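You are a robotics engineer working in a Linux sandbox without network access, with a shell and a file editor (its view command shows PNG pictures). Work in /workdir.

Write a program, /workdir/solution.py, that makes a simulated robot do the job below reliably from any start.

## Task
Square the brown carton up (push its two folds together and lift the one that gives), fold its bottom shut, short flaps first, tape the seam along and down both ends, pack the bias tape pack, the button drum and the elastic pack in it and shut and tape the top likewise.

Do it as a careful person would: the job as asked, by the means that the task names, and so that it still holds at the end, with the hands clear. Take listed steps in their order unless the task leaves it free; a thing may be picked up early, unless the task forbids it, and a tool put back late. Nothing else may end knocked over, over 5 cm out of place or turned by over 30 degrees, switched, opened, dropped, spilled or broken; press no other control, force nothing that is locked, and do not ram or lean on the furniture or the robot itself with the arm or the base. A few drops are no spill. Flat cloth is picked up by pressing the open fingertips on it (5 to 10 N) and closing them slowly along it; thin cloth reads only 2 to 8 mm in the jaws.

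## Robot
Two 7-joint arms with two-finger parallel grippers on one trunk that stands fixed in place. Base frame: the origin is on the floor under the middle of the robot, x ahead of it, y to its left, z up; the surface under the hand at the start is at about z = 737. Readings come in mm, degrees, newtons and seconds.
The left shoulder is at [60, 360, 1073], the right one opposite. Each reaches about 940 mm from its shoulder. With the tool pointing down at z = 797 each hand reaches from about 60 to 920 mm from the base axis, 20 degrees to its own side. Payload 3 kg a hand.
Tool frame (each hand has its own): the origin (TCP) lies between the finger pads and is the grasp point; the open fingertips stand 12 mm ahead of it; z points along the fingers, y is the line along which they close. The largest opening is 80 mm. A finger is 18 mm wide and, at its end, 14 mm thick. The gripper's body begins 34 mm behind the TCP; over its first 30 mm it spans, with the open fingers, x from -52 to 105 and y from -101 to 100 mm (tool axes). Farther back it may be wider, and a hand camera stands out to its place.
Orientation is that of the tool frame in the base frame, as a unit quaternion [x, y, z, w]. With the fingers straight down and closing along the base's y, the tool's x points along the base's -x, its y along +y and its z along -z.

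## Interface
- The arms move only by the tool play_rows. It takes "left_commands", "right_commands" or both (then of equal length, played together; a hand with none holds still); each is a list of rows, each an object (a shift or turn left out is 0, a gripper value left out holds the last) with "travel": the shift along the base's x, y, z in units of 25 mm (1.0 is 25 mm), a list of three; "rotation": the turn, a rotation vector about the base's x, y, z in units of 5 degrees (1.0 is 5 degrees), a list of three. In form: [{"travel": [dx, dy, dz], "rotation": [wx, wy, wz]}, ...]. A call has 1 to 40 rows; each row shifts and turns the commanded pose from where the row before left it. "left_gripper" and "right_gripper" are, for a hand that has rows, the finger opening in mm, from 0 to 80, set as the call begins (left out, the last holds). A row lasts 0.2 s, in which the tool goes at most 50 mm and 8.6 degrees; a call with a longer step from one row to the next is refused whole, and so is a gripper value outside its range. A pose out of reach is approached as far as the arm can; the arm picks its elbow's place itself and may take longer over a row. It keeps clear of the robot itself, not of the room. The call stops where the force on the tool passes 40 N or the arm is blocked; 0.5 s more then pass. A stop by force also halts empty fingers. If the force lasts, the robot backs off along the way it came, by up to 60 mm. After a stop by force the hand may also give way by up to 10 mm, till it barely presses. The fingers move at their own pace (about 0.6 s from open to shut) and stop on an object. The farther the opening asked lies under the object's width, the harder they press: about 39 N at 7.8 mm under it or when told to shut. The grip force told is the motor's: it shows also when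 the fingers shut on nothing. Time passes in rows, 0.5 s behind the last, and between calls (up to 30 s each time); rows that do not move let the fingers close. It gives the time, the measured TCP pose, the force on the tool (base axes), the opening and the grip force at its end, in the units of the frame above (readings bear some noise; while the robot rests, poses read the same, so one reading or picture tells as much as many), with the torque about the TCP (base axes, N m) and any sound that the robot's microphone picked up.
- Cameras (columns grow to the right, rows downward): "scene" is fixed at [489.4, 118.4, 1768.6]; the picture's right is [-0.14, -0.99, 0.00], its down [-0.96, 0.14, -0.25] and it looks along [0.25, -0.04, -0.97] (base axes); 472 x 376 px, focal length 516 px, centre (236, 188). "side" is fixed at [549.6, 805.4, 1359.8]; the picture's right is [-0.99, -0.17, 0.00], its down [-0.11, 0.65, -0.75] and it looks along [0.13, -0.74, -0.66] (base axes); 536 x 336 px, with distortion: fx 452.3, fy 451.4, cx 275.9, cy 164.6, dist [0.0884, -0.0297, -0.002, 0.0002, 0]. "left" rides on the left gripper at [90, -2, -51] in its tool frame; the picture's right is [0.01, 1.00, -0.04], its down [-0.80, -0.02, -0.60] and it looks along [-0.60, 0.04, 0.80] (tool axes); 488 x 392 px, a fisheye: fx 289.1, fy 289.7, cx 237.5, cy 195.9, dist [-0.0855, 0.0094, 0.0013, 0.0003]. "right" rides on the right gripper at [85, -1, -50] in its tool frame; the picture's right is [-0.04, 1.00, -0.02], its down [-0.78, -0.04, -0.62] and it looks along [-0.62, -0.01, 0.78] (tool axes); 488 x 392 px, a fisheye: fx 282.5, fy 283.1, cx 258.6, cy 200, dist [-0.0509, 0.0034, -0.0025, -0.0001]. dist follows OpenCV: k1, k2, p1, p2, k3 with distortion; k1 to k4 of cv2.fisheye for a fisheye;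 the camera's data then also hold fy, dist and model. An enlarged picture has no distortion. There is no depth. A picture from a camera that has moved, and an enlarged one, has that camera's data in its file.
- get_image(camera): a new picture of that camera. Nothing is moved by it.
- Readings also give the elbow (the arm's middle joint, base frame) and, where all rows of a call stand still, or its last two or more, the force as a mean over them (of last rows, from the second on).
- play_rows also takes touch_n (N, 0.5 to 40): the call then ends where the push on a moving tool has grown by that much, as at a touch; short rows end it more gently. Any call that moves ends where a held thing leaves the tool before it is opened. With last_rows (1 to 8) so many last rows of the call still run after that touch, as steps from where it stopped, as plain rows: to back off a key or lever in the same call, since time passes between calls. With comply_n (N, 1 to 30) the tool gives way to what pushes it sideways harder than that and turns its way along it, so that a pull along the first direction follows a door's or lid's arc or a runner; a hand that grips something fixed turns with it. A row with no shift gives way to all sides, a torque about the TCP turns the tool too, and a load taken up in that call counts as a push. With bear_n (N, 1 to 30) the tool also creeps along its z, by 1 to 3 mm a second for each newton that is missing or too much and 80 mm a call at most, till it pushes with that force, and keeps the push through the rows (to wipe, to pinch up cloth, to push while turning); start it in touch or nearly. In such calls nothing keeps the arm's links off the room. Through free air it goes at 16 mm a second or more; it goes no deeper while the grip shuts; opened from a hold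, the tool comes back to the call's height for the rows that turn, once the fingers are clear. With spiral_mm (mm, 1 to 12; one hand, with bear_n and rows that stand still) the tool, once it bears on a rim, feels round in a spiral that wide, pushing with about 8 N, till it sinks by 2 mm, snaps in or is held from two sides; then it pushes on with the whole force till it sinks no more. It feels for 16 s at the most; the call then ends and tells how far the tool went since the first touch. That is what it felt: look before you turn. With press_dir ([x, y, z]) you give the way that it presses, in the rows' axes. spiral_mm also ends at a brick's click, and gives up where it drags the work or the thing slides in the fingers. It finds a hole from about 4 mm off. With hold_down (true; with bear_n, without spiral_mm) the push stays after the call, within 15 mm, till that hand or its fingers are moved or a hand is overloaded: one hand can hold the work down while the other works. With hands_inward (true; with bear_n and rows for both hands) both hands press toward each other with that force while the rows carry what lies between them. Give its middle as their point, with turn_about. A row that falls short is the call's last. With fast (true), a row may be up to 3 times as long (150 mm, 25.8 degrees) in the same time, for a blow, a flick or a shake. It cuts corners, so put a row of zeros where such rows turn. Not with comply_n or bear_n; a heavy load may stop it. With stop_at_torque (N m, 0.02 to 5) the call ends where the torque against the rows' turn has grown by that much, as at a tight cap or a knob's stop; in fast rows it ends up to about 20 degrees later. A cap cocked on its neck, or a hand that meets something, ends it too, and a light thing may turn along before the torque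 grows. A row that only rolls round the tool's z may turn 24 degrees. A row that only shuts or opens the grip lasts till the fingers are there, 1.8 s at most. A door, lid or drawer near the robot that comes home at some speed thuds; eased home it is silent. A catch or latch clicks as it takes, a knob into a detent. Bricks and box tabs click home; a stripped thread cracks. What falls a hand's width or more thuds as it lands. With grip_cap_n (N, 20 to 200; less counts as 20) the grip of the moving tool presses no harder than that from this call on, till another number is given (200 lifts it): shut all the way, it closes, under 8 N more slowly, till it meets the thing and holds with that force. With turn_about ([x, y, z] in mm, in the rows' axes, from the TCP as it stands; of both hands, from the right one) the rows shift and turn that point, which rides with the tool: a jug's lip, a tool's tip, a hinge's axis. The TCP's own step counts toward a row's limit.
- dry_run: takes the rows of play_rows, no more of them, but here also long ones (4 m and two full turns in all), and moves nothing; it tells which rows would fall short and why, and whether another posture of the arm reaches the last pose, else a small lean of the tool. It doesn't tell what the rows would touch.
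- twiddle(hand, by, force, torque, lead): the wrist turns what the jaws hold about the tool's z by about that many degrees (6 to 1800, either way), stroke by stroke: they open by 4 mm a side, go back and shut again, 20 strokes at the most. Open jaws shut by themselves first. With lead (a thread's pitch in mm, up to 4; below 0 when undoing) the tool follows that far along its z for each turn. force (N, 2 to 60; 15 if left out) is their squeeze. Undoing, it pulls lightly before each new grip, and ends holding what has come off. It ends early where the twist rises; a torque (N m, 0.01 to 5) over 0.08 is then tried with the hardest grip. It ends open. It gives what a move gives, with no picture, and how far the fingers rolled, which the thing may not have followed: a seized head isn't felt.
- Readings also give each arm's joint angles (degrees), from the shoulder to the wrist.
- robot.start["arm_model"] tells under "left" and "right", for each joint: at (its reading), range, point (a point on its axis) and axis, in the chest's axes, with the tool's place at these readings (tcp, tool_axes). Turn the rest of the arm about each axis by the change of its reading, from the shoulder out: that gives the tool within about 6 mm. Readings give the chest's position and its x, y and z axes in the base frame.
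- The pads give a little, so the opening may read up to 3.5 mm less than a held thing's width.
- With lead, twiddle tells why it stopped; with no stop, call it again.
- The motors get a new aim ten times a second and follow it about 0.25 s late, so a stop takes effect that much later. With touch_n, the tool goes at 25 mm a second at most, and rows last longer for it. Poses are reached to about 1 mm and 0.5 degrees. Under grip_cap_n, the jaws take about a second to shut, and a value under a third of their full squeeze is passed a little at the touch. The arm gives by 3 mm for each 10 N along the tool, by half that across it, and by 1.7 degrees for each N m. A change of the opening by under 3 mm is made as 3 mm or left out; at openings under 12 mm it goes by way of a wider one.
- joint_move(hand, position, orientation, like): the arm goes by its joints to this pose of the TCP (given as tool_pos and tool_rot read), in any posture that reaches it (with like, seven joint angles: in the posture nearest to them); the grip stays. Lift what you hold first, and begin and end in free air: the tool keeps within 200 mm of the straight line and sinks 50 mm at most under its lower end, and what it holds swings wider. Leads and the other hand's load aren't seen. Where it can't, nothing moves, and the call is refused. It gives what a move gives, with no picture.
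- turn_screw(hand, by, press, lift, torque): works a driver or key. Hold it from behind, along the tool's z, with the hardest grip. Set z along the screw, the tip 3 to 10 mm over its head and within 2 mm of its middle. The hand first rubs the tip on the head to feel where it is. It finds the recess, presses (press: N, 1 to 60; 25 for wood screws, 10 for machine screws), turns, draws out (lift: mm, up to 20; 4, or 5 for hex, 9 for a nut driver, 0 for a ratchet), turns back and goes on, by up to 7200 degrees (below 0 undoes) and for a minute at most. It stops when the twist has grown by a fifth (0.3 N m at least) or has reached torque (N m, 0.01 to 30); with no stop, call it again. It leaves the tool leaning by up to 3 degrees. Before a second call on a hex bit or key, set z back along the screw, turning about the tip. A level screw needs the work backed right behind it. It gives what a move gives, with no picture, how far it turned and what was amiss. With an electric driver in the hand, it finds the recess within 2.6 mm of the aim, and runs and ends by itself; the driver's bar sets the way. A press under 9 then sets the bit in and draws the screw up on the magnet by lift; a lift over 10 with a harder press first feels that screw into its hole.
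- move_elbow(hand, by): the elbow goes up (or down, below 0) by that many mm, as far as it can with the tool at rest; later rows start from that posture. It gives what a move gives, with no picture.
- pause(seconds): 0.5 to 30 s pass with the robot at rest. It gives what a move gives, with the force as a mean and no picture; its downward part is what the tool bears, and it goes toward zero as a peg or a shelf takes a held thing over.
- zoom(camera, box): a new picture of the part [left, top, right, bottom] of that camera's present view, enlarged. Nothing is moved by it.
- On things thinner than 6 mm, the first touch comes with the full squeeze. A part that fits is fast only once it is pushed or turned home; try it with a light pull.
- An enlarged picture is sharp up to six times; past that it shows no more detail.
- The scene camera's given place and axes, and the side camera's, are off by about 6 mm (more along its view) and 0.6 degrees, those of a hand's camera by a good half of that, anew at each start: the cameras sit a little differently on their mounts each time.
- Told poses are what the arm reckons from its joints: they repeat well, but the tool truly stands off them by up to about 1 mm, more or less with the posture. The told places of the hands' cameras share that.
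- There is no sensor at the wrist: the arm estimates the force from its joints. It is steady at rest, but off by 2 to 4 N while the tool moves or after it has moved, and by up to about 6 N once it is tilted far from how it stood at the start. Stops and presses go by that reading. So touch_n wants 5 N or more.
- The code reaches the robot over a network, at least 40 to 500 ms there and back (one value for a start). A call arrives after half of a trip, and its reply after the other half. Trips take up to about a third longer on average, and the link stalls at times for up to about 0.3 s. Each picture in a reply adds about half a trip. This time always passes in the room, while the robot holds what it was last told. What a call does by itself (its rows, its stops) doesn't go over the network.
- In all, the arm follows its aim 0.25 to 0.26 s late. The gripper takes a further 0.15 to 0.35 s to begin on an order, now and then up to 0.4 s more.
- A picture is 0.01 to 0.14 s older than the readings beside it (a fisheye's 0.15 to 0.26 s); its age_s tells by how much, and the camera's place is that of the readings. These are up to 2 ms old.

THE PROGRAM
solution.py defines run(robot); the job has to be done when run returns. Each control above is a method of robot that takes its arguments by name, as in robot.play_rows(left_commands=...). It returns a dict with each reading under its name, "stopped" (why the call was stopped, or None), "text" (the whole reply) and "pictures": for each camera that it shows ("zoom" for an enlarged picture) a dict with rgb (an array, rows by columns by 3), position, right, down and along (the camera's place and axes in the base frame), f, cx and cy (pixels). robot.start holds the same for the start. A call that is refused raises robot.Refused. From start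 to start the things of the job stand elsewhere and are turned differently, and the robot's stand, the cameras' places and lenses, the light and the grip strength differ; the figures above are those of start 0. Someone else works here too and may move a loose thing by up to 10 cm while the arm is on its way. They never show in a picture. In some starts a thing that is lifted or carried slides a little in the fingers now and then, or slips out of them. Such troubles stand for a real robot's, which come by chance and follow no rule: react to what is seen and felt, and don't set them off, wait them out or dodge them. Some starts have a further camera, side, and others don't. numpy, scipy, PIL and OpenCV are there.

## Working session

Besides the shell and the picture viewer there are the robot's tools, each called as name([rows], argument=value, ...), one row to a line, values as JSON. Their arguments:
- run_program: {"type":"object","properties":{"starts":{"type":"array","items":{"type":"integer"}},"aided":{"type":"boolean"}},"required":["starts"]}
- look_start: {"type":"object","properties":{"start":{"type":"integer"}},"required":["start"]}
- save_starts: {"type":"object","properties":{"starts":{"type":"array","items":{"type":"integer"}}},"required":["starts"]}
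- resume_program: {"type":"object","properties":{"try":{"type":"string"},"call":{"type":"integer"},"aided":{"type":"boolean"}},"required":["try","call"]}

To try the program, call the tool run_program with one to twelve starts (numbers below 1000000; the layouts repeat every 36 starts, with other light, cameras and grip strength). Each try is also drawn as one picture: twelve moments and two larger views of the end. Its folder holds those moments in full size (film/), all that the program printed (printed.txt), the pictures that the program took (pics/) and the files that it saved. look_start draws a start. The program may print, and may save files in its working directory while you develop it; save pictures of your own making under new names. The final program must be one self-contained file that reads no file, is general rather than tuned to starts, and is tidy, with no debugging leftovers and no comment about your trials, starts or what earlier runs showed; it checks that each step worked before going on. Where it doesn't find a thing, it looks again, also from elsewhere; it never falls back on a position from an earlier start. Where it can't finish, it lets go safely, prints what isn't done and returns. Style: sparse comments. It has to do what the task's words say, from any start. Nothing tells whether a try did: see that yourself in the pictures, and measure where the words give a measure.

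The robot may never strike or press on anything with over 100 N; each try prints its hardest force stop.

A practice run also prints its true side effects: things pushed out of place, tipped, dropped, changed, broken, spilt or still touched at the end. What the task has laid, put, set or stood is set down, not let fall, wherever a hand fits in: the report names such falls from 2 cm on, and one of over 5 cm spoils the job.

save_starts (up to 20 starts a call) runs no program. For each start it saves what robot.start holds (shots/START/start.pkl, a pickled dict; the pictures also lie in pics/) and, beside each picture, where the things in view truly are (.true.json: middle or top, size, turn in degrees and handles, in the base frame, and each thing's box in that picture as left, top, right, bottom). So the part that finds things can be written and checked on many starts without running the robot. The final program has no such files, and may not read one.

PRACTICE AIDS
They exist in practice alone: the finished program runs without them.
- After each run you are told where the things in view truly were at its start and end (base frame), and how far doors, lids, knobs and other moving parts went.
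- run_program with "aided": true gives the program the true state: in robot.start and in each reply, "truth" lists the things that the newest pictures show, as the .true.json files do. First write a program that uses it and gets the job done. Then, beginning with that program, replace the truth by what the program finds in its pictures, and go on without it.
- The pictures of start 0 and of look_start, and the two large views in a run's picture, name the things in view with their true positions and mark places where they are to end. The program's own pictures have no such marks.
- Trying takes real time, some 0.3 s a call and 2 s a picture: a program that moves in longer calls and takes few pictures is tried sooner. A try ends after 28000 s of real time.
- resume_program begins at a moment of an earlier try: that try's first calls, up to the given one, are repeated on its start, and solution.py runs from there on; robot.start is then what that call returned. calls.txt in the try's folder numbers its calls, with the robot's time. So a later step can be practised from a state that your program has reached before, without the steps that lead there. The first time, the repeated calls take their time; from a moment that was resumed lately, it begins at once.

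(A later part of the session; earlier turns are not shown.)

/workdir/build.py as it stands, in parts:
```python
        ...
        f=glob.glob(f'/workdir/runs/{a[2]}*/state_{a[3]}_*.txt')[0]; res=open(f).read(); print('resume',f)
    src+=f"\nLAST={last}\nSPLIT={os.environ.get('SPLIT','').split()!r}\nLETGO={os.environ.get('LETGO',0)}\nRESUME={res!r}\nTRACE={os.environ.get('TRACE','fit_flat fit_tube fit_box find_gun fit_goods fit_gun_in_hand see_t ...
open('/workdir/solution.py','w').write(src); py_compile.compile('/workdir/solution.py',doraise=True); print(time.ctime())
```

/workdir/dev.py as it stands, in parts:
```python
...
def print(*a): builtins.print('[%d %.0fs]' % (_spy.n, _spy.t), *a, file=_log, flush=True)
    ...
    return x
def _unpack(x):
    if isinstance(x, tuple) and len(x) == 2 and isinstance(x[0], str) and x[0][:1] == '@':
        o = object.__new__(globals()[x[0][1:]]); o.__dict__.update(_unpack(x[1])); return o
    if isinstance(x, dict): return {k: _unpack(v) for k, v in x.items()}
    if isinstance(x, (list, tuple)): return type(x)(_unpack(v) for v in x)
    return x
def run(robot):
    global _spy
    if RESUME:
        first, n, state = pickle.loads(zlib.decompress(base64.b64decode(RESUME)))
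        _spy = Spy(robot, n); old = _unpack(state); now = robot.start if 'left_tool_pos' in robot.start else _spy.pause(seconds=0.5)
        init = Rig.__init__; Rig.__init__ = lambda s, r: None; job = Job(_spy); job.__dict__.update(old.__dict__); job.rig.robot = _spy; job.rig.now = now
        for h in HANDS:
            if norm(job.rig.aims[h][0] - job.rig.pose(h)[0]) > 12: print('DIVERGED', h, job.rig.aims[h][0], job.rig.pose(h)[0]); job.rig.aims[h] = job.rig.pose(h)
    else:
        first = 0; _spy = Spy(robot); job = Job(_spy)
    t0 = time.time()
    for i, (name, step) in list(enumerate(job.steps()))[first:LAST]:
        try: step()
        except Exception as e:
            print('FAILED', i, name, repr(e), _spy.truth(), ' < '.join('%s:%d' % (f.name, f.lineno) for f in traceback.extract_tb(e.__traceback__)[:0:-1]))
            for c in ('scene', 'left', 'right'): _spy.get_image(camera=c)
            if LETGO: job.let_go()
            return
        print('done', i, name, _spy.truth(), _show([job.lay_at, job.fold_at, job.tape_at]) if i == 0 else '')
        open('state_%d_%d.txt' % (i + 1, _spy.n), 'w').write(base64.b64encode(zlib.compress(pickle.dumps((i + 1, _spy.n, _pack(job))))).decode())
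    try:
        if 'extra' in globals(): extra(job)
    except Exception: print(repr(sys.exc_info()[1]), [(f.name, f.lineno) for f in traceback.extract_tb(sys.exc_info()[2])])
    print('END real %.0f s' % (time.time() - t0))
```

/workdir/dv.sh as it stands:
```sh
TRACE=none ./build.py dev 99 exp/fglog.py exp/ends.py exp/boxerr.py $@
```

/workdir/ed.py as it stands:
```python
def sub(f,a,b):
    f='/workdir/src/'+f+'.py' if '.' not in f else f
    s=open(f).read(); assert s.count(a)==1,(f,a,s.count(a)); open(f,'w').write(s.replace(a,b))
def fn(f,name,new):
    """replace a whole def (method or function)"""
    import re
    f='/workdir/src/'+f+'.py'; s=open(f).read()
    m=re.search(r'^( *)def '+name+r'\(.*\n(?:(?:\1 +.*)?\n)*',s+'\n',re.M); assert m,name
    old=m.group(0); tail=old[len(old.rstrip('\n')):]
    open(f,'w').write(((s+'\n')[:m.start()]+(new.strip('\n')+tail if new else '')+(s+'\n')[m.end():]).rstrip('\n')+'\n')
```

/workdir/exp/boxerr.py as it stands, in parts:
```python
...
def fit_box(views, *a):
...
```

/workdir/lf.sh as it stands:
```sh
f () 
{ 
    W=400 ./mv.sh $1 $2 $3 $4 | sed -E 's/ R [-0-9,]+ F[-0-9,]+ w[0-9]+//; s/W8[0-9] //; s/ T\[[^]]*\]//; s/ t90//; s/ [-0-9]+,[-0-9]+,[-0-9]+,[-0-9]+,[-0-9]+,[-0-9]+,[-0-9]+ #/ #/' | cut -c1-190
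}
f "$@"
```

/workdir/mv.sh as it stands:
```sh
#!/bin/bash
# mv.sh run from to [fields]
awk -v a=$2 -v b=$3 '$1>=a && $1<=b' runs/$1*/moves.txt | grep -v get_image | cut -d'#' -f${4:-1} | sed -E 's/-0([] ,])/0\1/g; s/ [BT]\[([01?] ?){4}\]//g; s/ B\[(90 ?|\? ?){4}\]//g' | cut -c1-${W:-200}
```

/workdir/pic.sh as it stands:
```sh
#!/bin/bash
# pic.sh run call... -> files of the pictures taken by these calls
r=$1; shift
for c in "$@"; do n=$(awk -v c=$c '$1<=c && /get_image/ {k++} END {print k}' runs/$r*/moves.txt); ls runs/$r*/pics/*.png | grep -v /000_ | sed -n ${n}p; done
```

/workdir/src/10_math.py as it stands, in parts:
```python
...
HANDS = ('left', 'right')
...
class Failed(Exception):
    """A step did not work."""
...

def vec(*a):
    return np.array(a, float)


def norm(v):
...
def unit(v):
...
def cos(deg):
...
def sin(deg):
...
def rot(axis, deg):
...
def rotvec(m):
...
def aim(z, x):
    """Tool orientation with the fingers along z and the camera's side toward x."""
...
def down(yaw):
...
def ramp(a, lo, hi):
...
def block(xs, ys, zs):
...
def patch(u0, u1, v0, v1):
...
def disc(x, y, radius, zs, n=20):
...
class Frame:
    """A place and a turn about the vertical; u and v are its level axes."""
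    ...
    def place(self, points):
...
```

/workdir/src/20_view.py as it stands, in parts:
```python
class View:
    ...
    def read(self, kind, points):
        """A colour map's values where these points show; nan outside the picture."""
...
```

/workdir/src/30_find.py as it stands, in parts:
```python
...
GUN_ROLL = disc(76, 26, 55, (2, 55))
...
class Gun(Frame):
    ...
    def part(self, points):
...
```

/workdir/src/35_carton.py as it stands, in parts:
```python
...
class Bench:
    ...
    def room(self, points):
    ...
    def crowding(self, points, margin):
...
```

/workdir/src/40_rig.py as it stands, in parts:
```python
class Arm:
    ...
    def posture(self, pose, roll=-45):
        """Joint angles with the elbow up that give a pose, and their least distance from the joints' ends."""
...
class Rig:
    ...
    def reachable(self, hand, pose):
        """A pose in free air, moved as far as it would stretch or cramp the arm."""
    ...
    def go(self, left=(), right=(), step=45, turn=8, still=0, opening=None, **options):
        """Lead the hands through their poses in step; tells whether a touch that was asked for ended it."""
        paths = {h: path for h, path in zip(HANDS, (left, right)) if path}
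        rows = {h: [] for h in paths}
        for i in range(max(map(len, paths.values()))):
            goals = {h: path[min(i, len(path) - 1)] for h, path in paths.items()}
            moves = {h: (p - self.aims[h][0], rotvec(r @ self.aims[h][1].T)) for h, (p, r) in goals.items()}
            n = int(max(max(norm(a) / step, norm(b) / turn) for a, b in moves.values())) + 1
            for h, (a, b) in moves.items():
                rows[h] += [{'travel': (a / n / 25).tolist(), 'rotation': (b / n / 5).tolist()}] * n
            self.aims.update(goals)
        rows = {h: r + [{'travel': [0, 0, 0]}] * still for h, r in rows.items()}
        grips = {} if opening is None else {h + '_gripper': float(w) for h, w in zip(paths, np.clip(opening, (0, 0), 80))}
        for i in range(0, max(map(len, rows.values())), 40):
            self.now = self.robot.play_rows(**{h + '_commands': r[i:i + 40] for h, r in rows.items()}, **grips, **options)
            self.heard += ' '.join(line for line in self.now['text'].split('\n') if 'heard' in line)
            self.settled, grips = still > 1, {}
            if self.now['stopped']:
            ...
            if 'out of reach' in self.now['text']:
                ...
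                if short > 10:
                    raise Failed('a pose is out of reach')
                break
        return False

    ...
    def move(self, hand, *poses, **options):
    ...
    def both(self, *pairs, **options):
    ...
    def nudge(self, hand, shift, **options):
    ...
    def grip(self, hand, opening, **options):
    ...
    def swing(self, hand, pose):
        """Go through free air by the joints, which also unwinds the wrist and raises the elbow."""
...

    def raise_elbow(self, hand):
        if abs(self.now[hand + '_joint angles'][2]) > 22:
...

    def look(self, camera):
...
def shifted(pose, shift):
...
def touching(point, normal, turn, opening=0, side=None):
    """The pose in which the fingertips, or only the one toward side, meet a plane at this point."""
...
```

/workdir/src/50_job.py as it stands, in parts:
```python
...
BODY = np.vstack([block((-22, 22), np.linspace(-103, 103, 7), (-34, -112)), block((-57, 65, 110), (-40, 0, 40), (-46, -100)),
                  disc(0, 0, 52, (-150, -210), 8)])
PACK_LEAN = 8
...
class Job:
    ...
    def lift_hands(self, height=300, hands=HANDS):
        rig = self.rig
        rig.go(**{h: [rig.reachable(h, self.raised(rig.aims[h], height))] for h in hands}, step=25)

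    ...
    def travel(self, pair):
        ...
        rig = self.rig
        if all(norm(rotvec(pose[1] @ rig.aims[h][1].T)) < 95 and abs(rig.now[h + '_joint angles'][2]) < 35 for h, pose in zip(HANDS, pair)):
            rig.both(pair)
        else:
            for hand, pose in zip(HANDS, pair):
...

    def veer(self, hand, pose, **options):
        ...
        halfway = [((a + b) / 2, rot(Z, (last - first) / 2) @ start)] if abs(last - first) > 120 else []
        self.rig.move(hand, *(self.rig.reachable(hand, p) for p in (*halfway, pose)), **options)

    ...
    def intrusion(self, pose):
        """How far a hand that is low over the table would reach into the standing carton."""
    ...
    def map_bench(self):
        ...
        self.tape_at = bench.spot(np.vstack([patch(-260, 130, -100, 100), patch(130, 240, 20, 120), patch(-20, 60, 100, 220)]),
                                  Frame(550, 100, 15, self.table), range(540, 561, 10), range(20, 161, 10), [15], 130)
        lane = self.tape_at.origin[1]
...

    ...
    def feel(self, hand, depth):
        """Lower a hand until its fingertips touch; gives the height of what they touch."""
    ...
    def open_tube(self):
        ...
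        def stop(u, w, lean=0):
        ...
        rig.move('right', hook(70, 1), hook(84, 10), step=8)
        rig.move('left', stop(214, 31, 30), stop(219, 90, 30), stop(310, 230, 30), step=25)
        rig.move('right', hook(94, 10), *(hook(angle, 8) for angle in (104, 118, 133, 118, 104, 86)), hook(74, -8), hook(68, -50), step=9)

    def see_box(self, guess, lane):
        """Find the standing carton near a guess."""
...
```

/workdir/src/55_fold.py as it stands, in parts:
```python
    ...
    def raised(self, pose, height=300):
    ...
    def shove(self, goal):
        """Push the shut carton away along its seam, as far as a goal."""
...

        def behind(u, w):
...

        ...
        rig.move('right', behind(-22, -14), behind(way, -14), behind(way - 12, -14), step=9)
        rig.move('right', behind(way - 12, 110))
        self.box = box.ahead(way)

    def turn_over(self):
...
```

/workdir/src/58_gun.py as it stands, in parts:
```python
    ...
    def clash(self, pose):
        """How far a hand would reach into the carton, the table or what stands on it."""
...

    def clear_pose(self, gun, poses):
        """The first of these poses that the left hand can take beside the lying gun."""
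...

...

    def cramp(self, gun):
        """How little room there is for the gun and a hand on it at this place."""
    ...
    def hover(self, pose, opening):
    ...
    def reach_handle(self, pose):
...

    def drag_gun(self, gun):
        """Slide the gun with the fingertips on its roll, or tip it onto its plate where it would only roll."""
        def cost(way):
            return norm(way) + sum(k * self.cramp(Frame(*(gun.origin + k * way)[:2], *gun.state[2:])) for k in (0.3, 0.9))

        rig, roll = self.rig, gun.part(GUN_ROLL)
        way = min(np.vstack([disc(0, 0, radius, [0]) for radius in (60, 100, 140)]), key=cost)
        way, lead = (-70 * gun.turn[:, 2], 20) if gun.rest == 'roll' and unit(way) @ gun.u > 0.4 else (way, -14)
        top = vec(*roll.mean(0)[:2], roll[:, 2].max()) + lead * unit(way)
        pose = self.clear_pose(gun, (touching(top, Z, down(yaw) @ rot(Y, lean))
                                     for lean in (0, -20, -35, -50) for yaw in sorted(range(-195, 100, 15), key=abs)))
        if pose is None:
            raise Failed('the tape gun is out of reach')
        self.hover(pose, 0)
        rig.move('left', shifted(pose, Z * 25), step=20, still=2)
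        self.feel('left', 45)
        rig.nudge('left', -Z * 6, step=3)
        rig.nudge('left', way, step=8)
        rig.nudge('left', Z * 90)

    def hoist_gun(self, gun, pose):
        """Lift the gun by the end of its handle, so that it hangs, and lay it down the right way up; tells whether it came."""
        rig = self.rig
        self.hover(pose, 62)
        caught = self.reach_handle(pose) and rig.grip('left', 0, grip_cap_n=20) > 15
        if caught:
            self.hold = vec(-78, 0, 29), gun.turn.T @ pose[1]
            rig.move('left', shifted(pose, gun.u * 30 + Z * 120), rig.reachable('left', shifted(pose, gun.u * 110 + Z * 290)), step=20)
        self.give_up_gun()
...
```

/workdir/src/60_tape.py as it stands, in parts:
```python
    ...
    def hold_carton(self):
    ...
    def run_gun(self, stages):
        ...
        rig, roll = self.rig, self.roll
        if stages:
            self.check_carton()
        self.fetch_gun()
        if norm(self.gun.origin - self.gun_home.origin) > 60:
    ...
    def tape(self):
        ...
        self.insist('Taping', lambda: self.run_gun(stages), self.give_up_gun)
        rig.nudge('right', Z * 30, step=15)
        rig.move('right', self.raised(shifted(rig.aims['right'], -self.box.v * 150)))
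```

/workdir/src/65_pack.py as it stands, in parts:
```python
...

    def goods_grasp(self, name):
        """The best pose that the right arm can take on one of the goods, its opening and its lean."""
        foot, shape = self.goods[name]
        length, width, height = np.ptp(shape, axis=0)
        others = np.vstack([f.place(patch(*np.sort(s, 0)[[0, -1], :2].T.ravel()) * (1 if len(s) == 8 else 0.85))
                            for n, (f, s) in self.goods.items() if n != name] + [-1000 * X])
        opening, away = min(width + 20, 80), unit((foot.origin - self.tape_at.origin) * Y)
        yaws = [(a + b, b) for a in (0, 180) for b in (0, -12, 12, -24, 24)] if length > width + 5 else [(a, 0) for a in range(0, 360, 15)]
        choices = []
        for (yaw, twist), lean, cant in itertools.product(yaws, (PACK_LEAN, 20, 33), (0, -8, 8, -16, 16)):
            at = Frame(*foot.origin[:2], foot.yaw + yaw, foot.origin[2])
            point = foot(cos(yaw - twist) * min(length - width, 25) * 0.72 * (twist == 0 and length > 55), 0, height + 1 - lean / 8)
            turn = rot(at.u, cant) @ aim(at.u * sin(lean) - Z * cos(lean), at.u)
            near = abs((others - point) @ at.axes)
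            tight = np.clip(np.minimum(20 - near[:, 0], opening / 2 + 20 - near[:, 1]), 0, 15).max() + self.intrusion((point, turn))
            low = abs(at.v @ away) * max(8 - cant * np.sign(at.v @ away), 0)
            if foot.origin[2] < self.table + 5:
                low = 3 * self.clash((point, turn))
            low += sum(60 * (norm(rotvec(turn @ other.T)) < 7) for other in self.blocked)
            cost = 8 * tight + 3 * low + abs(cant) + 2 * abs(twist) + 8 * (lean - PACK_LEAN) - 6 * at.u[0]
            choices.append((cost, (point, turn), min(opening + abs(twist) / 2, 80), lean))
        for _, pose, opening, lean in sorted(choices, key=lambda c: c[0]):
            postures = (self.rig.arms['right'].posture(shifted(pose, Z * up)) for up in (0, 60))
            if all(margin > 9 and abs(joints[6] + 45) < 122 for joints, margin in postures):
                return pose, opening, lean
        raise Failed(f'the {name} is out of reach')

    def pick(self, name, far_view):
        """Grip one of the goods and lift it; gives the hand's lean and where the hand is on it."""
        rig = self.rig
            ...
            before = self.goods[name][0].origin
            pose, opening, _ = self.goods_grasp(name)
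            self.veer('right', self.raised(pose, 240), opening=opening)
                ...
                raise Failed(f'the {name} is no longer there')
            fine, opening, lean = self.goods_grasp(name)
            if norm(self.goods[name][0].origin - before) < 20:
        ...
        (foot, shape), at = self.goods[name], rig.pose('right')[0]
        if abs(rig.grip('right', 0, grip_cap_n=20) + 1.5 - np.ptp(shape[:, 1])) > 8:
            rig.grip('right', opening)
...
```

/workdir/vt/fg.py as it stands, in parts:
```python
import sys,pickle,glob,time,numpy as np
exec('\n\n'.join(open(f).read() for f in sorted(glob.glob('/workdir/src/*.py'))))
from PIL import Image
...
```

View /workdir/m.png

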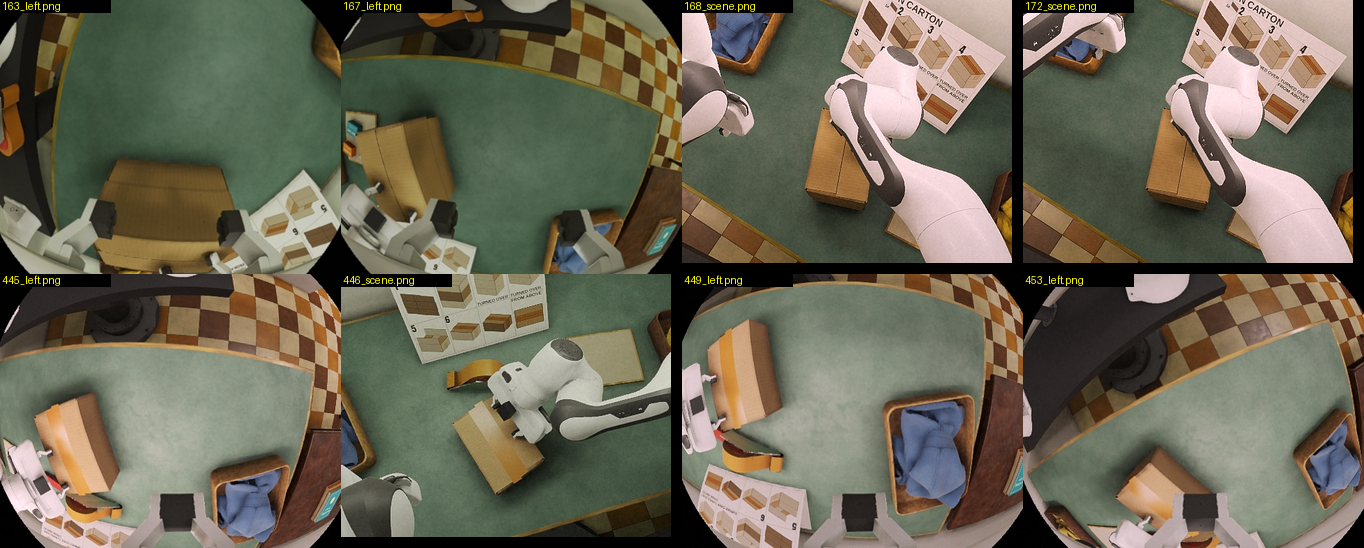

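```bash
cd /workdir && W=400 ./mv.sh 093_start91 126 156 1,2,3 | grep -v "look_for\|check_carton" | sed -E 's/W8[0-9].* box/box/; s/ [-0-9]+,[-0-9]+,[-0-9]+,[-0-9]+,[-0-9]+,[-0-9]+,[-0-9]+ #/ #/; s/\| .*//; s/ t90//' | cut -c1-200; bash lf.sh 093_start91 226 278 1,3 | grep -v "look_for\|check_carton\|veer" | sed -E 's/ box .* #/ #/; s/\| .*//' | cut -c1-110; python3 mont.py 4 0.7 $(./pic.sh 093_start91 125 126 237 238)
```

```text
127 veer L 590,278,1122 F0,0,0 w0 R 597,118,935 F-5,-3,26 w79 box 554,105,868 y14  # 8,-4,1,116,0,68,-51 # tape 678,-198,769 y-152 t0 
128 hover L 589,279,993 F1,0,-1 w0 R 597,118,935 F-5,-3,26 w79 box 554,105,868 y14  # 8,3,1,127,0,50,-51 # tape 550,289,791 y15 t90 
129 drag_gun L 590,279,888 F0,1,-2 w0 R 597,118,935 F-4,-3,26 w79 box 554,105,868 y14  # 7,14,1,130,-1,36,-51 # tape 550,289,791 y15 t90 
130 feel L 590,279,874 F-1,1,-1 w0 R 598,119,939 F-6,-4,8 w80 box 556,106,868 y14 stopped in row 10 (left hand): touch # 7,16,1,130,-1,34,-51 # tape 550,289,791 y15 t90 
131 feel L 590,279,874 F-1,1,-1 w0 R 598,118,935 F1,-1,16 w79 box 556,104,868 y14  # 7,16,1,130,-1,34,-51 # tape 551,289,791 y15 t90 
132 drag_gun L 591,278,874 F-1,1,10 w0 R 598,118,935 F1,-1,16 w79 box 556,104,868 y14  # 7,16,1,130,-1,33,-50 # tape 551,289,791 y15 t90 
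133 drag_gun L 609,221,867 F-4,20,-2 w0 R 603,110,934 F2,-18,21 w79 box 560,82,868 y8  # 10,21,4,124,0,35,-46 # tape 548,291,791 y20 t90 
134 drag_gun L 602,221,914 F1,4,3 w6 R 601,119,948 F-6,-5,3 w78 W90 B[89 89 82 54] T[? 0 1 2] box 558,89,868 y8 stopped in row 3 (left hand): the force on the tool passed its limit at 50 N  # 11,16,3,
135 drag_gun L 600,222,905 F-4,3,-14 w0 R 604,117,939 F2,-6,24 w80 W90 B[90 90 88 74] T[? 0 2 0] box 560,86,868 y7  # 11,17,3,122,-2,46,-43 # tape 548,291,791 y20 t90 
136 give_up_gun L 602,220,912 F-3,3,-3 w62 R 604,117,937 F4,-5,23 w80 W90 B[90 90 89 79] T[? 0 2 0] box 560,86,868 y7  # 11,16,3,122,-2,45,-43 # tape 548,291,791 y20 t90 
137 lift_hands L 602,220,1121 F0,0,-1 w62 R 604,117,937 F6,-2,22 w80 W90 B[90 90 89 80] box 560,87,868 y7  # 11,2,4,108,0,73,-44 # tape 678,-198,769 y-152 t0 
141 lift_hands L 501,311,1121 F0,0,0 w62 R 602,117,935 F5,-2,17 w80 W90 B[90 90 90 88] box 558,87,868 y8  # 7,-20,-1,132,0,68,-69 # tape 678,-198,769 y-152 t0 
145 veer L 586,289,1122 F0,0,0 w0 R 602,117,935 F4,-1,16 w80 W90 B[90 90 90 88] box 557,87,868 y8  # 5,-5,3,116,0,68,-22 # tape 678,-198,769 y-152 t0 
146 hover L 586,289,992 F1,0,0 w0 R 602,117,935 F4,-1,16 w80 W90 B[90 90 90 88] box 557,87,868 y8  # 5,3,3,128,-1,50,-22 # tape 548,291,791 y20 t90 
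147 drag_gun L 586,289,887 F1,0,-1 w0 R 602,117,935 F4,-1,16 w80 W90 B[90 90 90 88] box 557,87,868 y8  # 5,14,3,131,-2,35,-21 # tape 548,291,791 y20 t90 
148 feel L 586,289,867 F-1,0,-1 w0 R 602,118,940 F-3,-1,7 w80 W90 B[90 89 86 74] box 558,88,868 y7 stopped in row 13 (left hand): touch # 5,16,2,131,-2,32,-21 # tape 548,291,791 y20 t90 
149 feel L 586,289,867 F-1,0,-1 w0 R 601,117,935 F4,0,21 w80 W90 B[90 90 90 88] box 556,87,868 y7  # 5,16,2,131,-2,32,-21 # tape 548,291,791 y20 t90 
150 drag_gun L 587,288,867 F-2,0,10 w0 R 601,117,935 F5,1,20 w80 W90 B[90 90 90 88] box 556,87,868 y7  # 5,16,3,131,-2,32,-21 # tape 549,291,791 y20 t90 
151 drag_gun L 543,422,862 F1,-1,1 w0 R 600,117,935 F4,0,22 w80 W90 B[90 90 90 89] box 556,86,868 y8  # -6,11,-2,140,0,28,-37 # tape 508,411,791 y26 t90 
152 drag_gun L 542,422,950 F0,0,-1 w0 R 600,117,935 F4,0,22 w80 W90 B[90 90 90 89] box 556,87,868 y8  # -6,0,-2,139,0,42,-37 # tape 508,411,791 y26 t90 
153 lift_hands L 543,423,1122 F0,1,-1 w0 R 600,117,935 F5,1,20 w80 W90 B[90 90 90 89] box 556,87,868 y8  # -5,-12,-2,125,-1,68,-37 # tape 678,-198,769 y-152 t0 
228 hover L 553,189,995 F-1,0,-1 w0 W90 # tape 513,198,791 y8 t90 
229 drag_gun L 552,189,890 F0,-2,-2 w0 W90 # tape 513,198,791 y8 t90 
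230 feel L 553,191,864 F0,1,0 w0 W90 B[90 89 87 75] # tape 516,202,791 y2 t90 
231 feel L 553,190,865 F0,1,1 w0 W90 # tape 516,202,791 y2 t90 
232 drag_gun L 553,190,864 F-3,2,14 w0 W90 # tape 516,202,791 y2 t90 
233 drag_gun L 511,320,864 F1,-8,14 w0 W90 # tape 475,332,791 y1 t90 
234 drag_gun L 509,322,949 F0,-1,-2 w0 W90 # tape 474,334,791 y1 t90 
235 lift_hands L 509,323,1123 F-1,0,-3 w0 W90 # tape 678,-198,769 y-152 t0 
240 hover L 356,333,898 F1,0,-1 w62 W90 # tape 474,334,791 y1 t90 
241 reach_handle L 357,333,812 F1,0,0 w62 W90 # tape 474,334,791 y1 t90 
242 reach_handle L 357,334,776 F-4,1,10 w62 B[90 89 86 75] # tape 475,334,791 y1 t90 
243 reach_handle L 357,334,776 F-1,2,1 w62 B[90 90 90 89] # tape 476,334,791 y1 t90 
244 give_up_gun L 357,334,776 F-1,2,1 w62 B[90 90 90 89] # tape 476,334,791 y1 t90 
245 lift_hands L 356,333,1123 F1,1,-1 w62 B[90 90 90 89] # tape 678,-198,769 y-152 t0 
247 hover L 509,314,992 F0,1,-1 w0 # tape 476,334,791 y1 t90 
248 drag_gun L 509,314,886 F1,0,0 w0 # tape 476,334,791 y1 t90 
249 feel L 509,314,869 F0,-1,0 w0 B[90 89 86 75] # tape 476,334,791 y1 t90 
250 feel L 509,314,869 F0,-1,0 w0 B[90 90 90 89] # tape 477,334,791 y1 t90 
251 drag_gun L 510,314,869 F-1,0,11 w0 B[90 90 90 89] # tape 477,334,791 y1 t90 
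252 drag_gun L 509,248,862 F-3,15,-2 w0 # tape 475,338,791 y5 t90 
253 drag_gun L 510,244,953 F0,1,0 w0 # tape 475,338,791 y5 t90 
254 lift_hands L 510,244,1122 F0,0,-1 w0 # tape 678,-198,769 y-152 t0 
259 hover L 359,329,897 F0,-1,2 w62 # tape 475,338,791 y5 t90 
260 reach_handle L 359,329,812 F0,0,-1 w62 # tape 475,338,791 y5 t90 
261 reach_handle L 360,329,776 F1,0,0 w62 B[90 90 89 86] # tape 476,338,791 y5 t90 
262 reach_handle L 360,329,776 F1,0,0 w62 B[90 90 90 88] # tape 477,338,791 y5 t90 
263 give_up_gun L 360,329,777 F1,0,0 w62 B[90 90 90 88] # tape 477,338,791 y5 t90 
264 lift_hands L 358,329,1122 F1,-1,0 w62 B[90 90 90 88] # tape 678,-198,769 y-152 t0 
266 hover L 512,321,992 F1,1,-1 w0 B[90 90 90 88] # tape 477,338,791 y5 t90 
267 drag_gun L 512,321,887 F1,1,0 w0 B[90 90 90 88] # tape 477,338,791 y5 t90 
268 feel L 513,321,869 F-1,0,0 w0 B[90 90 88 86] # tape 477,338,791 y5 t90 
269 feel L 512,321,869 F0,0,-1 w0 B[90 90 90 88] # tape 477,338,791 y5 t90 
270 drag_gun L 513,321,869 F-1,1,11 w0 B[90 90 90 88] # tape 478,338,792 y5 t90 
271 drag_gun L 517,252,862 F-1,8,-2 w0 B[90 90 90 88] # tape 475,342,791 y9 t90 
272 drag_gun L 517,251,953 F0,-1,-1 w0 B[90 90 90 88] # tape 475,342,791 y9 t90 
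273 lift_hands L 517,250,1122 F0,0,0 w0 B[90 90 90 88] # tape 678,-198,769 y-152 t0 
278 hover L 360,326,1006 F-1,0,0 w62 B[90 90 90 88] box 558,80,868 y13 left hand out of reach, approached as f
```

View /workdir/m.png

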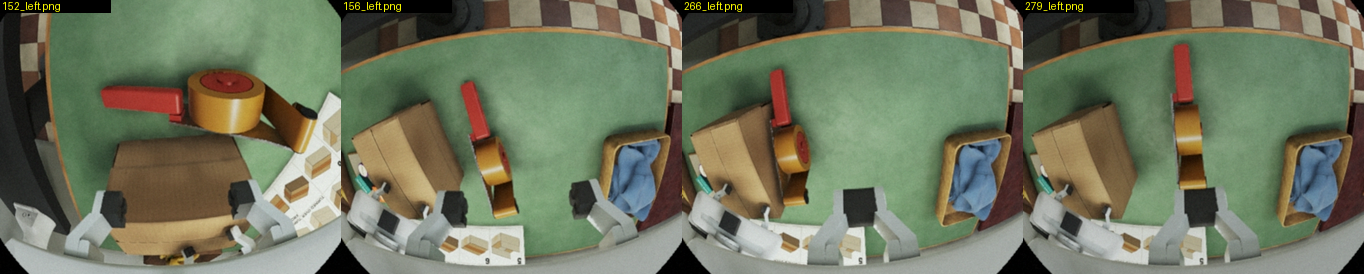

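```bash
cd /workdir && grep -h "^242 \|^261 \|^159 \|^160 \|^161 " runs/093_start91/moves.txt | sed -E 's/ R [-0-9,]+ F[-0-9,]+ w[0-9]+//' | cut -c1-300; grep -h "ACT drag_gun\|ACT hoist" runs/0[89]*/log.txt | awk '{print $4,$NF}' | sort | uniq -c; ls exp; cat exp/fglog.py
```

```text
159 reach_handle L 404,362,812 F0,1,2 w62 W90 B[90 90 90 89] T[? -0 1 0] box 556,87,868 y8 t90  # 6,9,-15,155,-125,4,-38 23,49,18,68,14,77,-118 # tape 508,411,791 y26 t90 | tape 678,-198,769 y-152 t0 | button 616,-156,770 y163 t0 | elastic 713,-125,767 y1 t0 # 
160 reach_handle L 404,362,767 F1,0,-1 w62 W90 B[90 90 90 89] T[? -0 0 0] box 555,87,868 y8 t90  # -1,18,-4,150,-140,9,-20 23,49,18,68,14,77,-118 # tape 508,411,791 y26 t90 | tape 678,-198,769 y-152 t0 | button 616,-156,770 y163 t0 | elastic 713,-125,767 y1 t0 # 
161 hoist_gun L 404,362,767 F0,0,-1 w34 W90 B[90 90 90 89] T[? -0 0 0] box 555,87,868 y8 t90  # -1,18,-5,150,-140,9,-20 23,49,18,68,14,77,-118 # tape 508,411,791 y26 t90 | tape 678,-198,769 y-152 t0 | button 616,-156,770 y163 t0 | elastic 713,-125,767 y1 t0 # c116,2,17 h22,0,1 piv170 pry1 M-3,-21,-0
242 reach_handle L 357,334,776 F-4,1,10 w62 W89 B[90 89 86 75] T[? -0 1 1] box 556,88,868 y7 t90 stopped in row 10 (left hand): touch # 4,11,1,160,3,29,2 22,50,19,67,13,78,-117 # tape 475,334,791 y1 t90 | tape 678,-198,769 y-152 t0 | button 616,-156,770 y163 t0 | elastic 713,-125,767 y1 t0 # 
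261 reach_handle L 360,329,776 F1,-0,0 w62 W87 B[90 90 89 86] T[? -0 -1 2] box 558,80,868 y13 t90 stopped in row 10 (left hand): touch # 2,12,3,159,5,29,5 22,50,20,66,12,78,-117 # tape 476,338,791 y5 t90 | tape 678,-198,769 y-152 t0 | button 616,-156,770 y163 t0 | elastic 713,-125,767 y1 t0 # 
      7 drag_gun plate
     35 drag_gun roll
      2 drag_gun roller
      6 hoist_gun hub
      1 hoist_gun plate
     39 hoist_gun roll
      1 hoist_gun roller
boxerr.py
drop.py
e1.py
e10.py
e11.py
e12.py
e13.py
e14.py
e15.py
e16.py
e17.py
e18.py
e19.py
e2.py
e20.py
e21.py
e22.py
e23.py
e24.py
e25.py
e3.py
e4.py
e5.py
e6.py
e7.py
e8.py
e9.py
ends.py
fglog.py
flip.py
g1.py
g2.py
g3.py
g4.py
gst.py
inject.py
inside.py
mu.py
s1.py
t0.py
t1.py
t2.py
t3.py
t4.py
t5.py
t6.py
t7.py
tg.py

_data = []
_fg = find_fallen_gun
def find_fallen_gun(v, z):
    g, q = _fg(v, z)
    _data.append((z, v.pic, v.tone, v.eye)); pickle.dump(_data, open('gun.pkl', 'wb'))
    if 0.6 < q < 1: print('  see', len(_data) - 1, g.state[:3], g.rest, '%.2f' % q)
    return g, q
def _wrapm(name):
    f = getattr(Job, name)
    def g(self, *a):
        gun = a[0] if a else self.gun
        if _data: print('ACT', name, self.box.local(gun.origin)[:2].round(), round(gun.yaw), gun.rest)
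        return f(self, *a)
    setattr(Job, name, g)
for _n in ('drag_gun', 'hoist_gun', 'grip_gun'): _wrapm(_n)
```

```bash
cd /workdir && cat > vt/st.py <<'E'
import glob,os,subprocess,sys
_src='\n\n\n'.join(open(f).read().strip('\n') for f in sorted(glob.glob('/workdir/src/*.py')))+'\n'
exec(_src)
import pickle,zlib,base64,re
_d=open('/workdir/dev.py').read(); exec(_d[_d.index('def _unpack'):_d.index('def run(')])
np.set_printoptions(precision=1,suppress=True,linewidth=200)
def state(run,step):
    f=glob.glob(f'/workdir/runs/{run}/state_{step}_*.txt')[0]
    return _unpack(pickle.loads(zlib.decompress(base64.b64decode(open(f).read())))[2])
E
cat > vt/l2.py <<'E'
from st import *
for run in ('093_start61','088_start37','087_start53','087_start44','093_start81'):
    j=state(run,1); b=j.bench
    fp=np.vstack([patch(-215, 215, -130, 130), patch(-345, 345, -30, 30), patch(-280, -215, -105, 105)])
    R=[]
    for s in block(range(380, 541, 15), range(-60, 181, 15), (-96, -90, -84)):
        f=Frame(*s,j.table); off=(f.state-vec(490,60,-90,j.table))*vec(1,1,4,0)
        R.append((b.crowding(f.place(fp),20)+off@off/30,*s,b.room(f.place(fp)).min(),norm((f(-200,0,0)-vec(60,360,0))[:2])))
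    R=np.array(sorted(R)); print(run,b.edge,R[0],R[R[:,-1]>345][0],R[R[:,-1]>365][0],R[R[:,-1]>385][0])
E
PYTHONPATH=$PYTHONPATH:vt python3 vt/l2.py; for r in 087_start53 093_start81; do grep " open_tube \| lift_hands " runs/$r/moves.txt | sed -E 's/ R .*t[0-9]+ //' | cut -d'#' -f1,2 | awk '$2=="open_tube"' | tail -5 | head -4 | cut -c1-100; done; python3 mont.py 3 0.9 runs/093_start61/film/0[5]*.png runs/093_start61/film/11*.png
```

```text
093_start61 267.5333333333333 [474.2 380.   30.  -84.   15.3 326.6] [693.6 380.   15.  -90.    7.  351.3] [814.8 380.    0.  -96.    4.9 377.1] [1241.9  395.     0.   -96.    -5.7  390.7]
088_start37 251.66666666666669 [872.  380.  -45.  -96.   14.1 398.4] [872.  380.  -45.  -96.   14.1 398.4] [872.  380.  -45.  -96.   14.1 398.4] [872.  380.  -45.  -96.   14.1 398.4]
087_start53 238.93333333333334 [14581.3   380.    180.    -96.    -39.7   341.4] [21635.1   395.    180.    -96.    -47.6   356.4] [28133.    410.    180.    -96.    -55.    371.4] [35601.    425.    180.    -96.    -63.5   386.4]
087_start44 300.4 [1620.4  380.   180.   -96.     0.9  341.4] [2442.5  380.   105.   -96.    -8.8  345.5] [4008.5  380.    30.   -96.   -14.9  365.2] [6253.6  380.   -30.   -96.   -23.8  390.8]
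093_start81 289.2 [485.2 380.   30.  -90.   14.  345.4] [485.2 380.   30.  -90.   14.  345.4] [597.5 380.    0.  -96.   12.6 377.1] [692.5 380.  -30.  -96.   23.1 390.8]
50 open_tube L 392,386,764 F1,4,3 w40# 
51 open_tube L 392,384,767 F0,1,1 w40# 
52 open_tube L 393,388,768 F4,12,-1 w40# 
53 open_tube L 401,494,976 F0,1,-0 w40# 
41 open_tube L 422,172,763 F2,2,4 w40# 
42 open_tube L 422,169,766 F1,1,2 w40# 
43 open_tube L 422,173,766 F1,10,0 w40# 
44 open_tube L 433,278,974 F1,-1,2 w40# 
```

View /workdir/m.png

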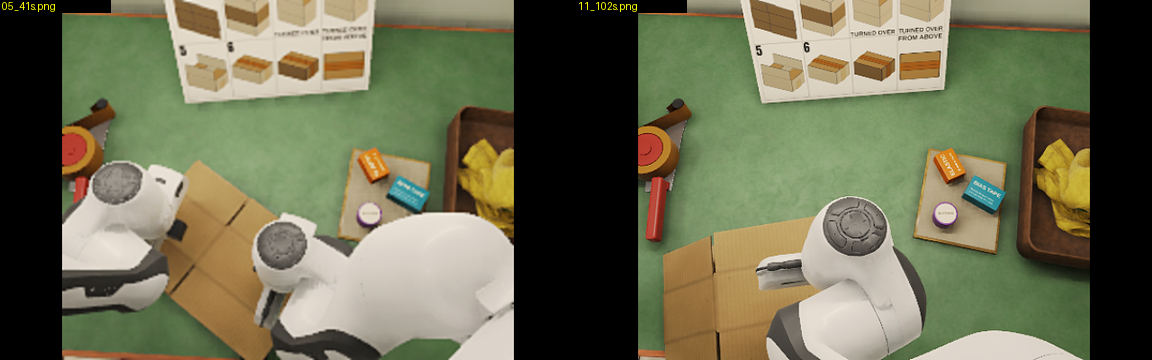

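```bash
cd /workdir && cp -r src src_v2 && cat > e1.py <<'E'
from ed import *
sub('10_math','''def vec(*a):''','''class Unreached(Failed):
    """An arm could not follow its rows."""


def vec(*a):''')
sub('40_rig',"raise Failed('a pose is out of reach')","raise Unreached('a pose is out of reach')")
sub('40_rig','''    def raise_elbow(''','''    def fly(self, left=(), right=(), **options):
        """Go through free air, by the joints if the straight way runs into their ends."""
        try:
            self.go(left, right, **options)
        except Unreached:
            for hand, path in zip(HANDS, (left, right)):
                if path:
                    self.swing(hand, path[-1])

    def raise_elbow(''')
sub('50_job',"rig.go(**{h: [rig.reachable(h, self.raised(","rig.fly(**{h: [rig.reachable(h, self.raised(")
sub('50_job',"            rig.both(pair)\n        else","            rig.fly(pair[:1], pair[1:])\n        else")
sub('50_job',"self.rig.move(hand, *(self.rig.reachable(hand, p) for p in (*halfway, pose)), **options)",
 "self.rig.fly(**{hand: [self.rig.reachable(hand, p) for p in (*halfway, pose)]}, **options)")
sub('50_job',"stop(219, 90, 30), stop(310, 230, 30), step=25)","stop(219, 90, 30), stop(275, 105), rig.reachable('left', stop(380, 230)), step=25)")
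sub('50_job',"Frame(550, 100, 15, self.table), range(540, 561, 10), range(20, 161, 10), [15], 130)",
 "Frame(550, min(self.gun.origin[1] - 250, 100), 15, self.table),\n                                  range(540, 561, 10), range(20, 161, 10), [15], 130)")
sub('55_fold',"""        rig.move('right', behind(way - 12, 110))
""","""        rig.move('right', behind(way - 12, 110))
        rig.raise_elbow('right')
""")
fn('58_gun','clear_pose','''    def clear_pose(self, gun, poses, way=0):
        """The first of these poses that the left hand can take beside the lying gun, and keep along a way."""
        def on_gun(pose):
            points = (pose[0] + BODY @ pose[1].T - gun.part(29 * Z)) @ gun.turn
            roll = (np.hypot(*(points[:, :2] - (76, 26)).T) < 62) & (abs(points[:, 2]) < 36)
            return (roll | (abs(points + 46 * X) < (70, 15, 20)).all(1)).any()

        clear = (p for p in poses if p[0][0] > 345 and not on_gun(p) and not self.clash(p) and not self.clash(shifted(p, way)))
        return next((p for p in clear if self.rig.arms['left'].posture(p)[1] > 5), None)
''')
fn('58_gun','drag_gun','''    def drag_gun(self, gun):
        """Slide the gun into the open with the fingertips on its roll, or astride of it where it would only roll."""
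        def cost(way):
            far = norm(gun.origin + way - self.tape_at(70, 280, 0))
            return 2 * far + sum(k * self.cramp(Frame(*(gun.origin + k * way)[:2], *gun.state[2:])) for k in (0.3, 0.9))

        rig, roll = self.rig, gun.part(GUN_ROLL)
        for way in sorted(np.vstack([disc(0, 0, radius, [0]) for radius in (60, 100, 140)]), key=cost)[:30]:
            astride = gun.rest == 'roll' and unit(way) @ gun.u > 0.4
            top = vec(*roll.mean(0)[:2], roll[:, 2].max()) - (28 * Z if astride else 14 * unit(way))
            yaws = (gun.yaw, gun.yaw + 180) if astride else sorted(range(-195, 100, 15), key=abs)
            pose = self.clear_pose(gun, (touching(top, Z, down(yaw) @ rot(Y, lean)) for lean in (0, -20, -35, -50) for yaw in yaws), way)
            if pose:
                break
        else:
            raise Failed('the tape gun is out of reach')
        self.hover(pose, 80 * astride)
        if not astride:
            rig.move('left', shifted(pose, Z * 25), step=20, still=2)
            self.feel('left', 45)
            rig.nudge('left', -Z * 6, step=3)
            rig.nudge('left', way, step=8)
        elif self.reach_handle(pose):
            rig.grip('left', 0, grip_cap_n=20)
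            rig.nudge('left', way, step=8)
            rig.grip('left', 80)
        rig.nudge('left', Z * 90)
''')
fn('60_tape','check_carton','''    def release_carton(self):
        rig = self.rig
        rig.nudge('right', Z * 30, step=15)
        rig.raise_elbow('right')
        rig.move('right', (self.box.at(self.table)(70, -200, 300), rig.aims['right'][1]))

    def check_carton(self):
        """See where the carton stands; the right hand stays on it until tape holds the seam."""
        rig = self.rig
        if 'end' in self.laid:
            self.release_carton()
            self.see_box(self.box, self.box.yaw)
        else:
            rig.swing('left', rig.reachable('left', (self.box.at(self.table)(0, 215, 240), down(self.box.yaw - 90))))
            self.box = fit_box([rig.look('left')], self.box, self.table, 48, self.skew)[0] or self.box
''')
sub('60_tape',"""        if stages:
            self.check_carton()
""","""        self.check_carton()
""")
sub('60_tape',"""        if stages:
            roll((90, -44, 90, 225), step=25, turn=6)
""","""        if stages and 'end' in self.laid:
            self.shove(self.tape_at)
            self.hold_carton()
        if stages:
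            roll((90, -44, 90, 225), step=25, turn=6)
""")
sub('60_tape',"""        rig.nudge('right', Z * 30, step=15)
        rig.move('right', self.raised(shifted(rig.aims['right'], -self.box.v * 150)))""","""        self.release_carton()""")
fn('65_pack','goods_grasp','''    def goods_grasp(self, name):
        """The best pose that the right arm can take on one of the goods, the width between the jaws and the hand's lean."""
        foot, shape = self.goods[name]
        length, width, height = np.ptp(shape, axis=0)
        others = np.vstack([f.place(patch(*np.sort(s, 0)[[0, -1], :2].T.ravel()) if len(s) == 8 else s)
                            for n, (f, s) in self.goods.items() if n != name] + [-1000 * X])
        away, ahead = unit((foot.origin - self.tape_at.origin) * Y), min(length - width, 25) * 0.72 * (length > 55)
        holds = [(yaw, 0, width, 0) for yaw in range(0, 360, 15)]  # turn, shift ahead, width, cost
        if length > width + 5:
            holds = [(yaw + twist, ahead * (twist == 0), width, 2 * abs(twist)) for yaw in (0, 180) for twist in (0, -12, 12, -24, 24)]
            holds += [(yaw, min(width / 2 - 12, 10), length, 50 + 6 * max(length - 70, 0)) for yaw in (-90, 90)]
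        choices = []
        for (yaw, shift, span, cost), lean, cant in itertools.product(holds, (PACK_LEAN, 20, 33), (0, -8, 8, -16, 16)):
            at = Frame(*foot.origin[:2], foot.yaw + yaw, foot.origin[2])
            point, turn = at(shift, 0, height + 1 - lean / 8), rot(at.u, cant) @ aim(at.u * sin(lean) - Z * cos(lean), at.u)
            opening, near = min(span + 20 + cost / 4, 80), abs((others - point) @ at.axes)
            tight = np.clip(np.minimum(22 - near[:, 0], opening / 2 + 20 - near[:, 1]), 0, 15).max() + self.intrusion((point, turn))
            low = abs(at.v @ away) * max(8 - cant * np.sign(at.v @ away), 0)
            if foot.origin[2] < self.table + 5:
                low = 3 * self.clash((point, turn))
            low += sum(60 * ramp(norm(rotvec(turn @ other.T)), 20, 0) for other in self.blocked)
            cost += 9 * tight + 3 * low + abs(cant) + 8 * (lean - PACK_LEAN) - 6 * at.u[0]
            choices.append((cost, (point, turn), opening, span, lean))
        for _, pose, *rest in sorted(choices, key=lambda c: c[0]):
            postures = (self.rig.arms['right'].posture(shifted(pose, Z * up)) for up in (0, 60))
            if all(margin > 9 and abs(joints[6] + 45) < 122 for joints, margin in postures):
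                return pose, *rest
        raise Failed(f'the {name} is out of reach')
''')
sub('65_pack','''on one of the goods, the width between the jaws and the hand's lean.''','''on one of the goods, its opening, the width that it holds and its lean.''')
sub('65_pack',"pose, opening, _ = self.goods_grasp(name)","pose, opening, *_ = self.goods_grasp(name)")
sub('65_pack',"fine, opening, lean = self.goods_grasp(name)","fine, opening, span, lean = self.goods_grasp(name)")
sub('65_pack',"+ 1.5 - np.ptp(shape[:, 1])) > 8","+ 1.5 - span) > 8")
E
PYTHONPATH=$PYTHONPATH:. python3 e1.py && bash dv.sh && cat exp/ends.py exp/boxerr.py
```

```text
Mon Jan  4 22:52:08 2027

def extra(job):
    from PIL import Image
    rig, box = job.rig, job.box
    out = []
    rig.swing('left', (box(190, 0, 160), down(box.yaw - 180)))
    rig.move('left', (box(190, 0, 50), down(box.yaw - 180)))
    out.append(rig.look('left').pic['rgb'])
    rig.move('left', (box(190, 250, 200), down(box.yaw - 140)))
    rig.swing('right', (box(-165, 0, 160), down(box.yaw)))
    rig.move('right', (box(-165, 0, 50), down(box.yaw)))
    out.append(rig.look('right').pic['rgb'])
    Image.fromarray(np.hstack([np.asarray(o)[70:330, 130:380] for o in out])).save('ends.png')

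_fb = fit_box
def fit_box(views, *a):
    r = _fb(views, *a)
    T = _spy.T
    if r[0] is None: print('  BOX none', len(views))
    elif 'brown carton' in _spy.fresh and 'brown carton back wall' in _spy.fresh:
        e = r[0].local((vec(*T['brown carton']['centre']) + T['brown carton back wall']['centre']) / 2)
        print('  BOX', len(views), e[:2], '%.1f' % wrap(T['brown carton']['yaw'] - r[0].yaw, 180), 's%.1f' % r[1])
    return r
```

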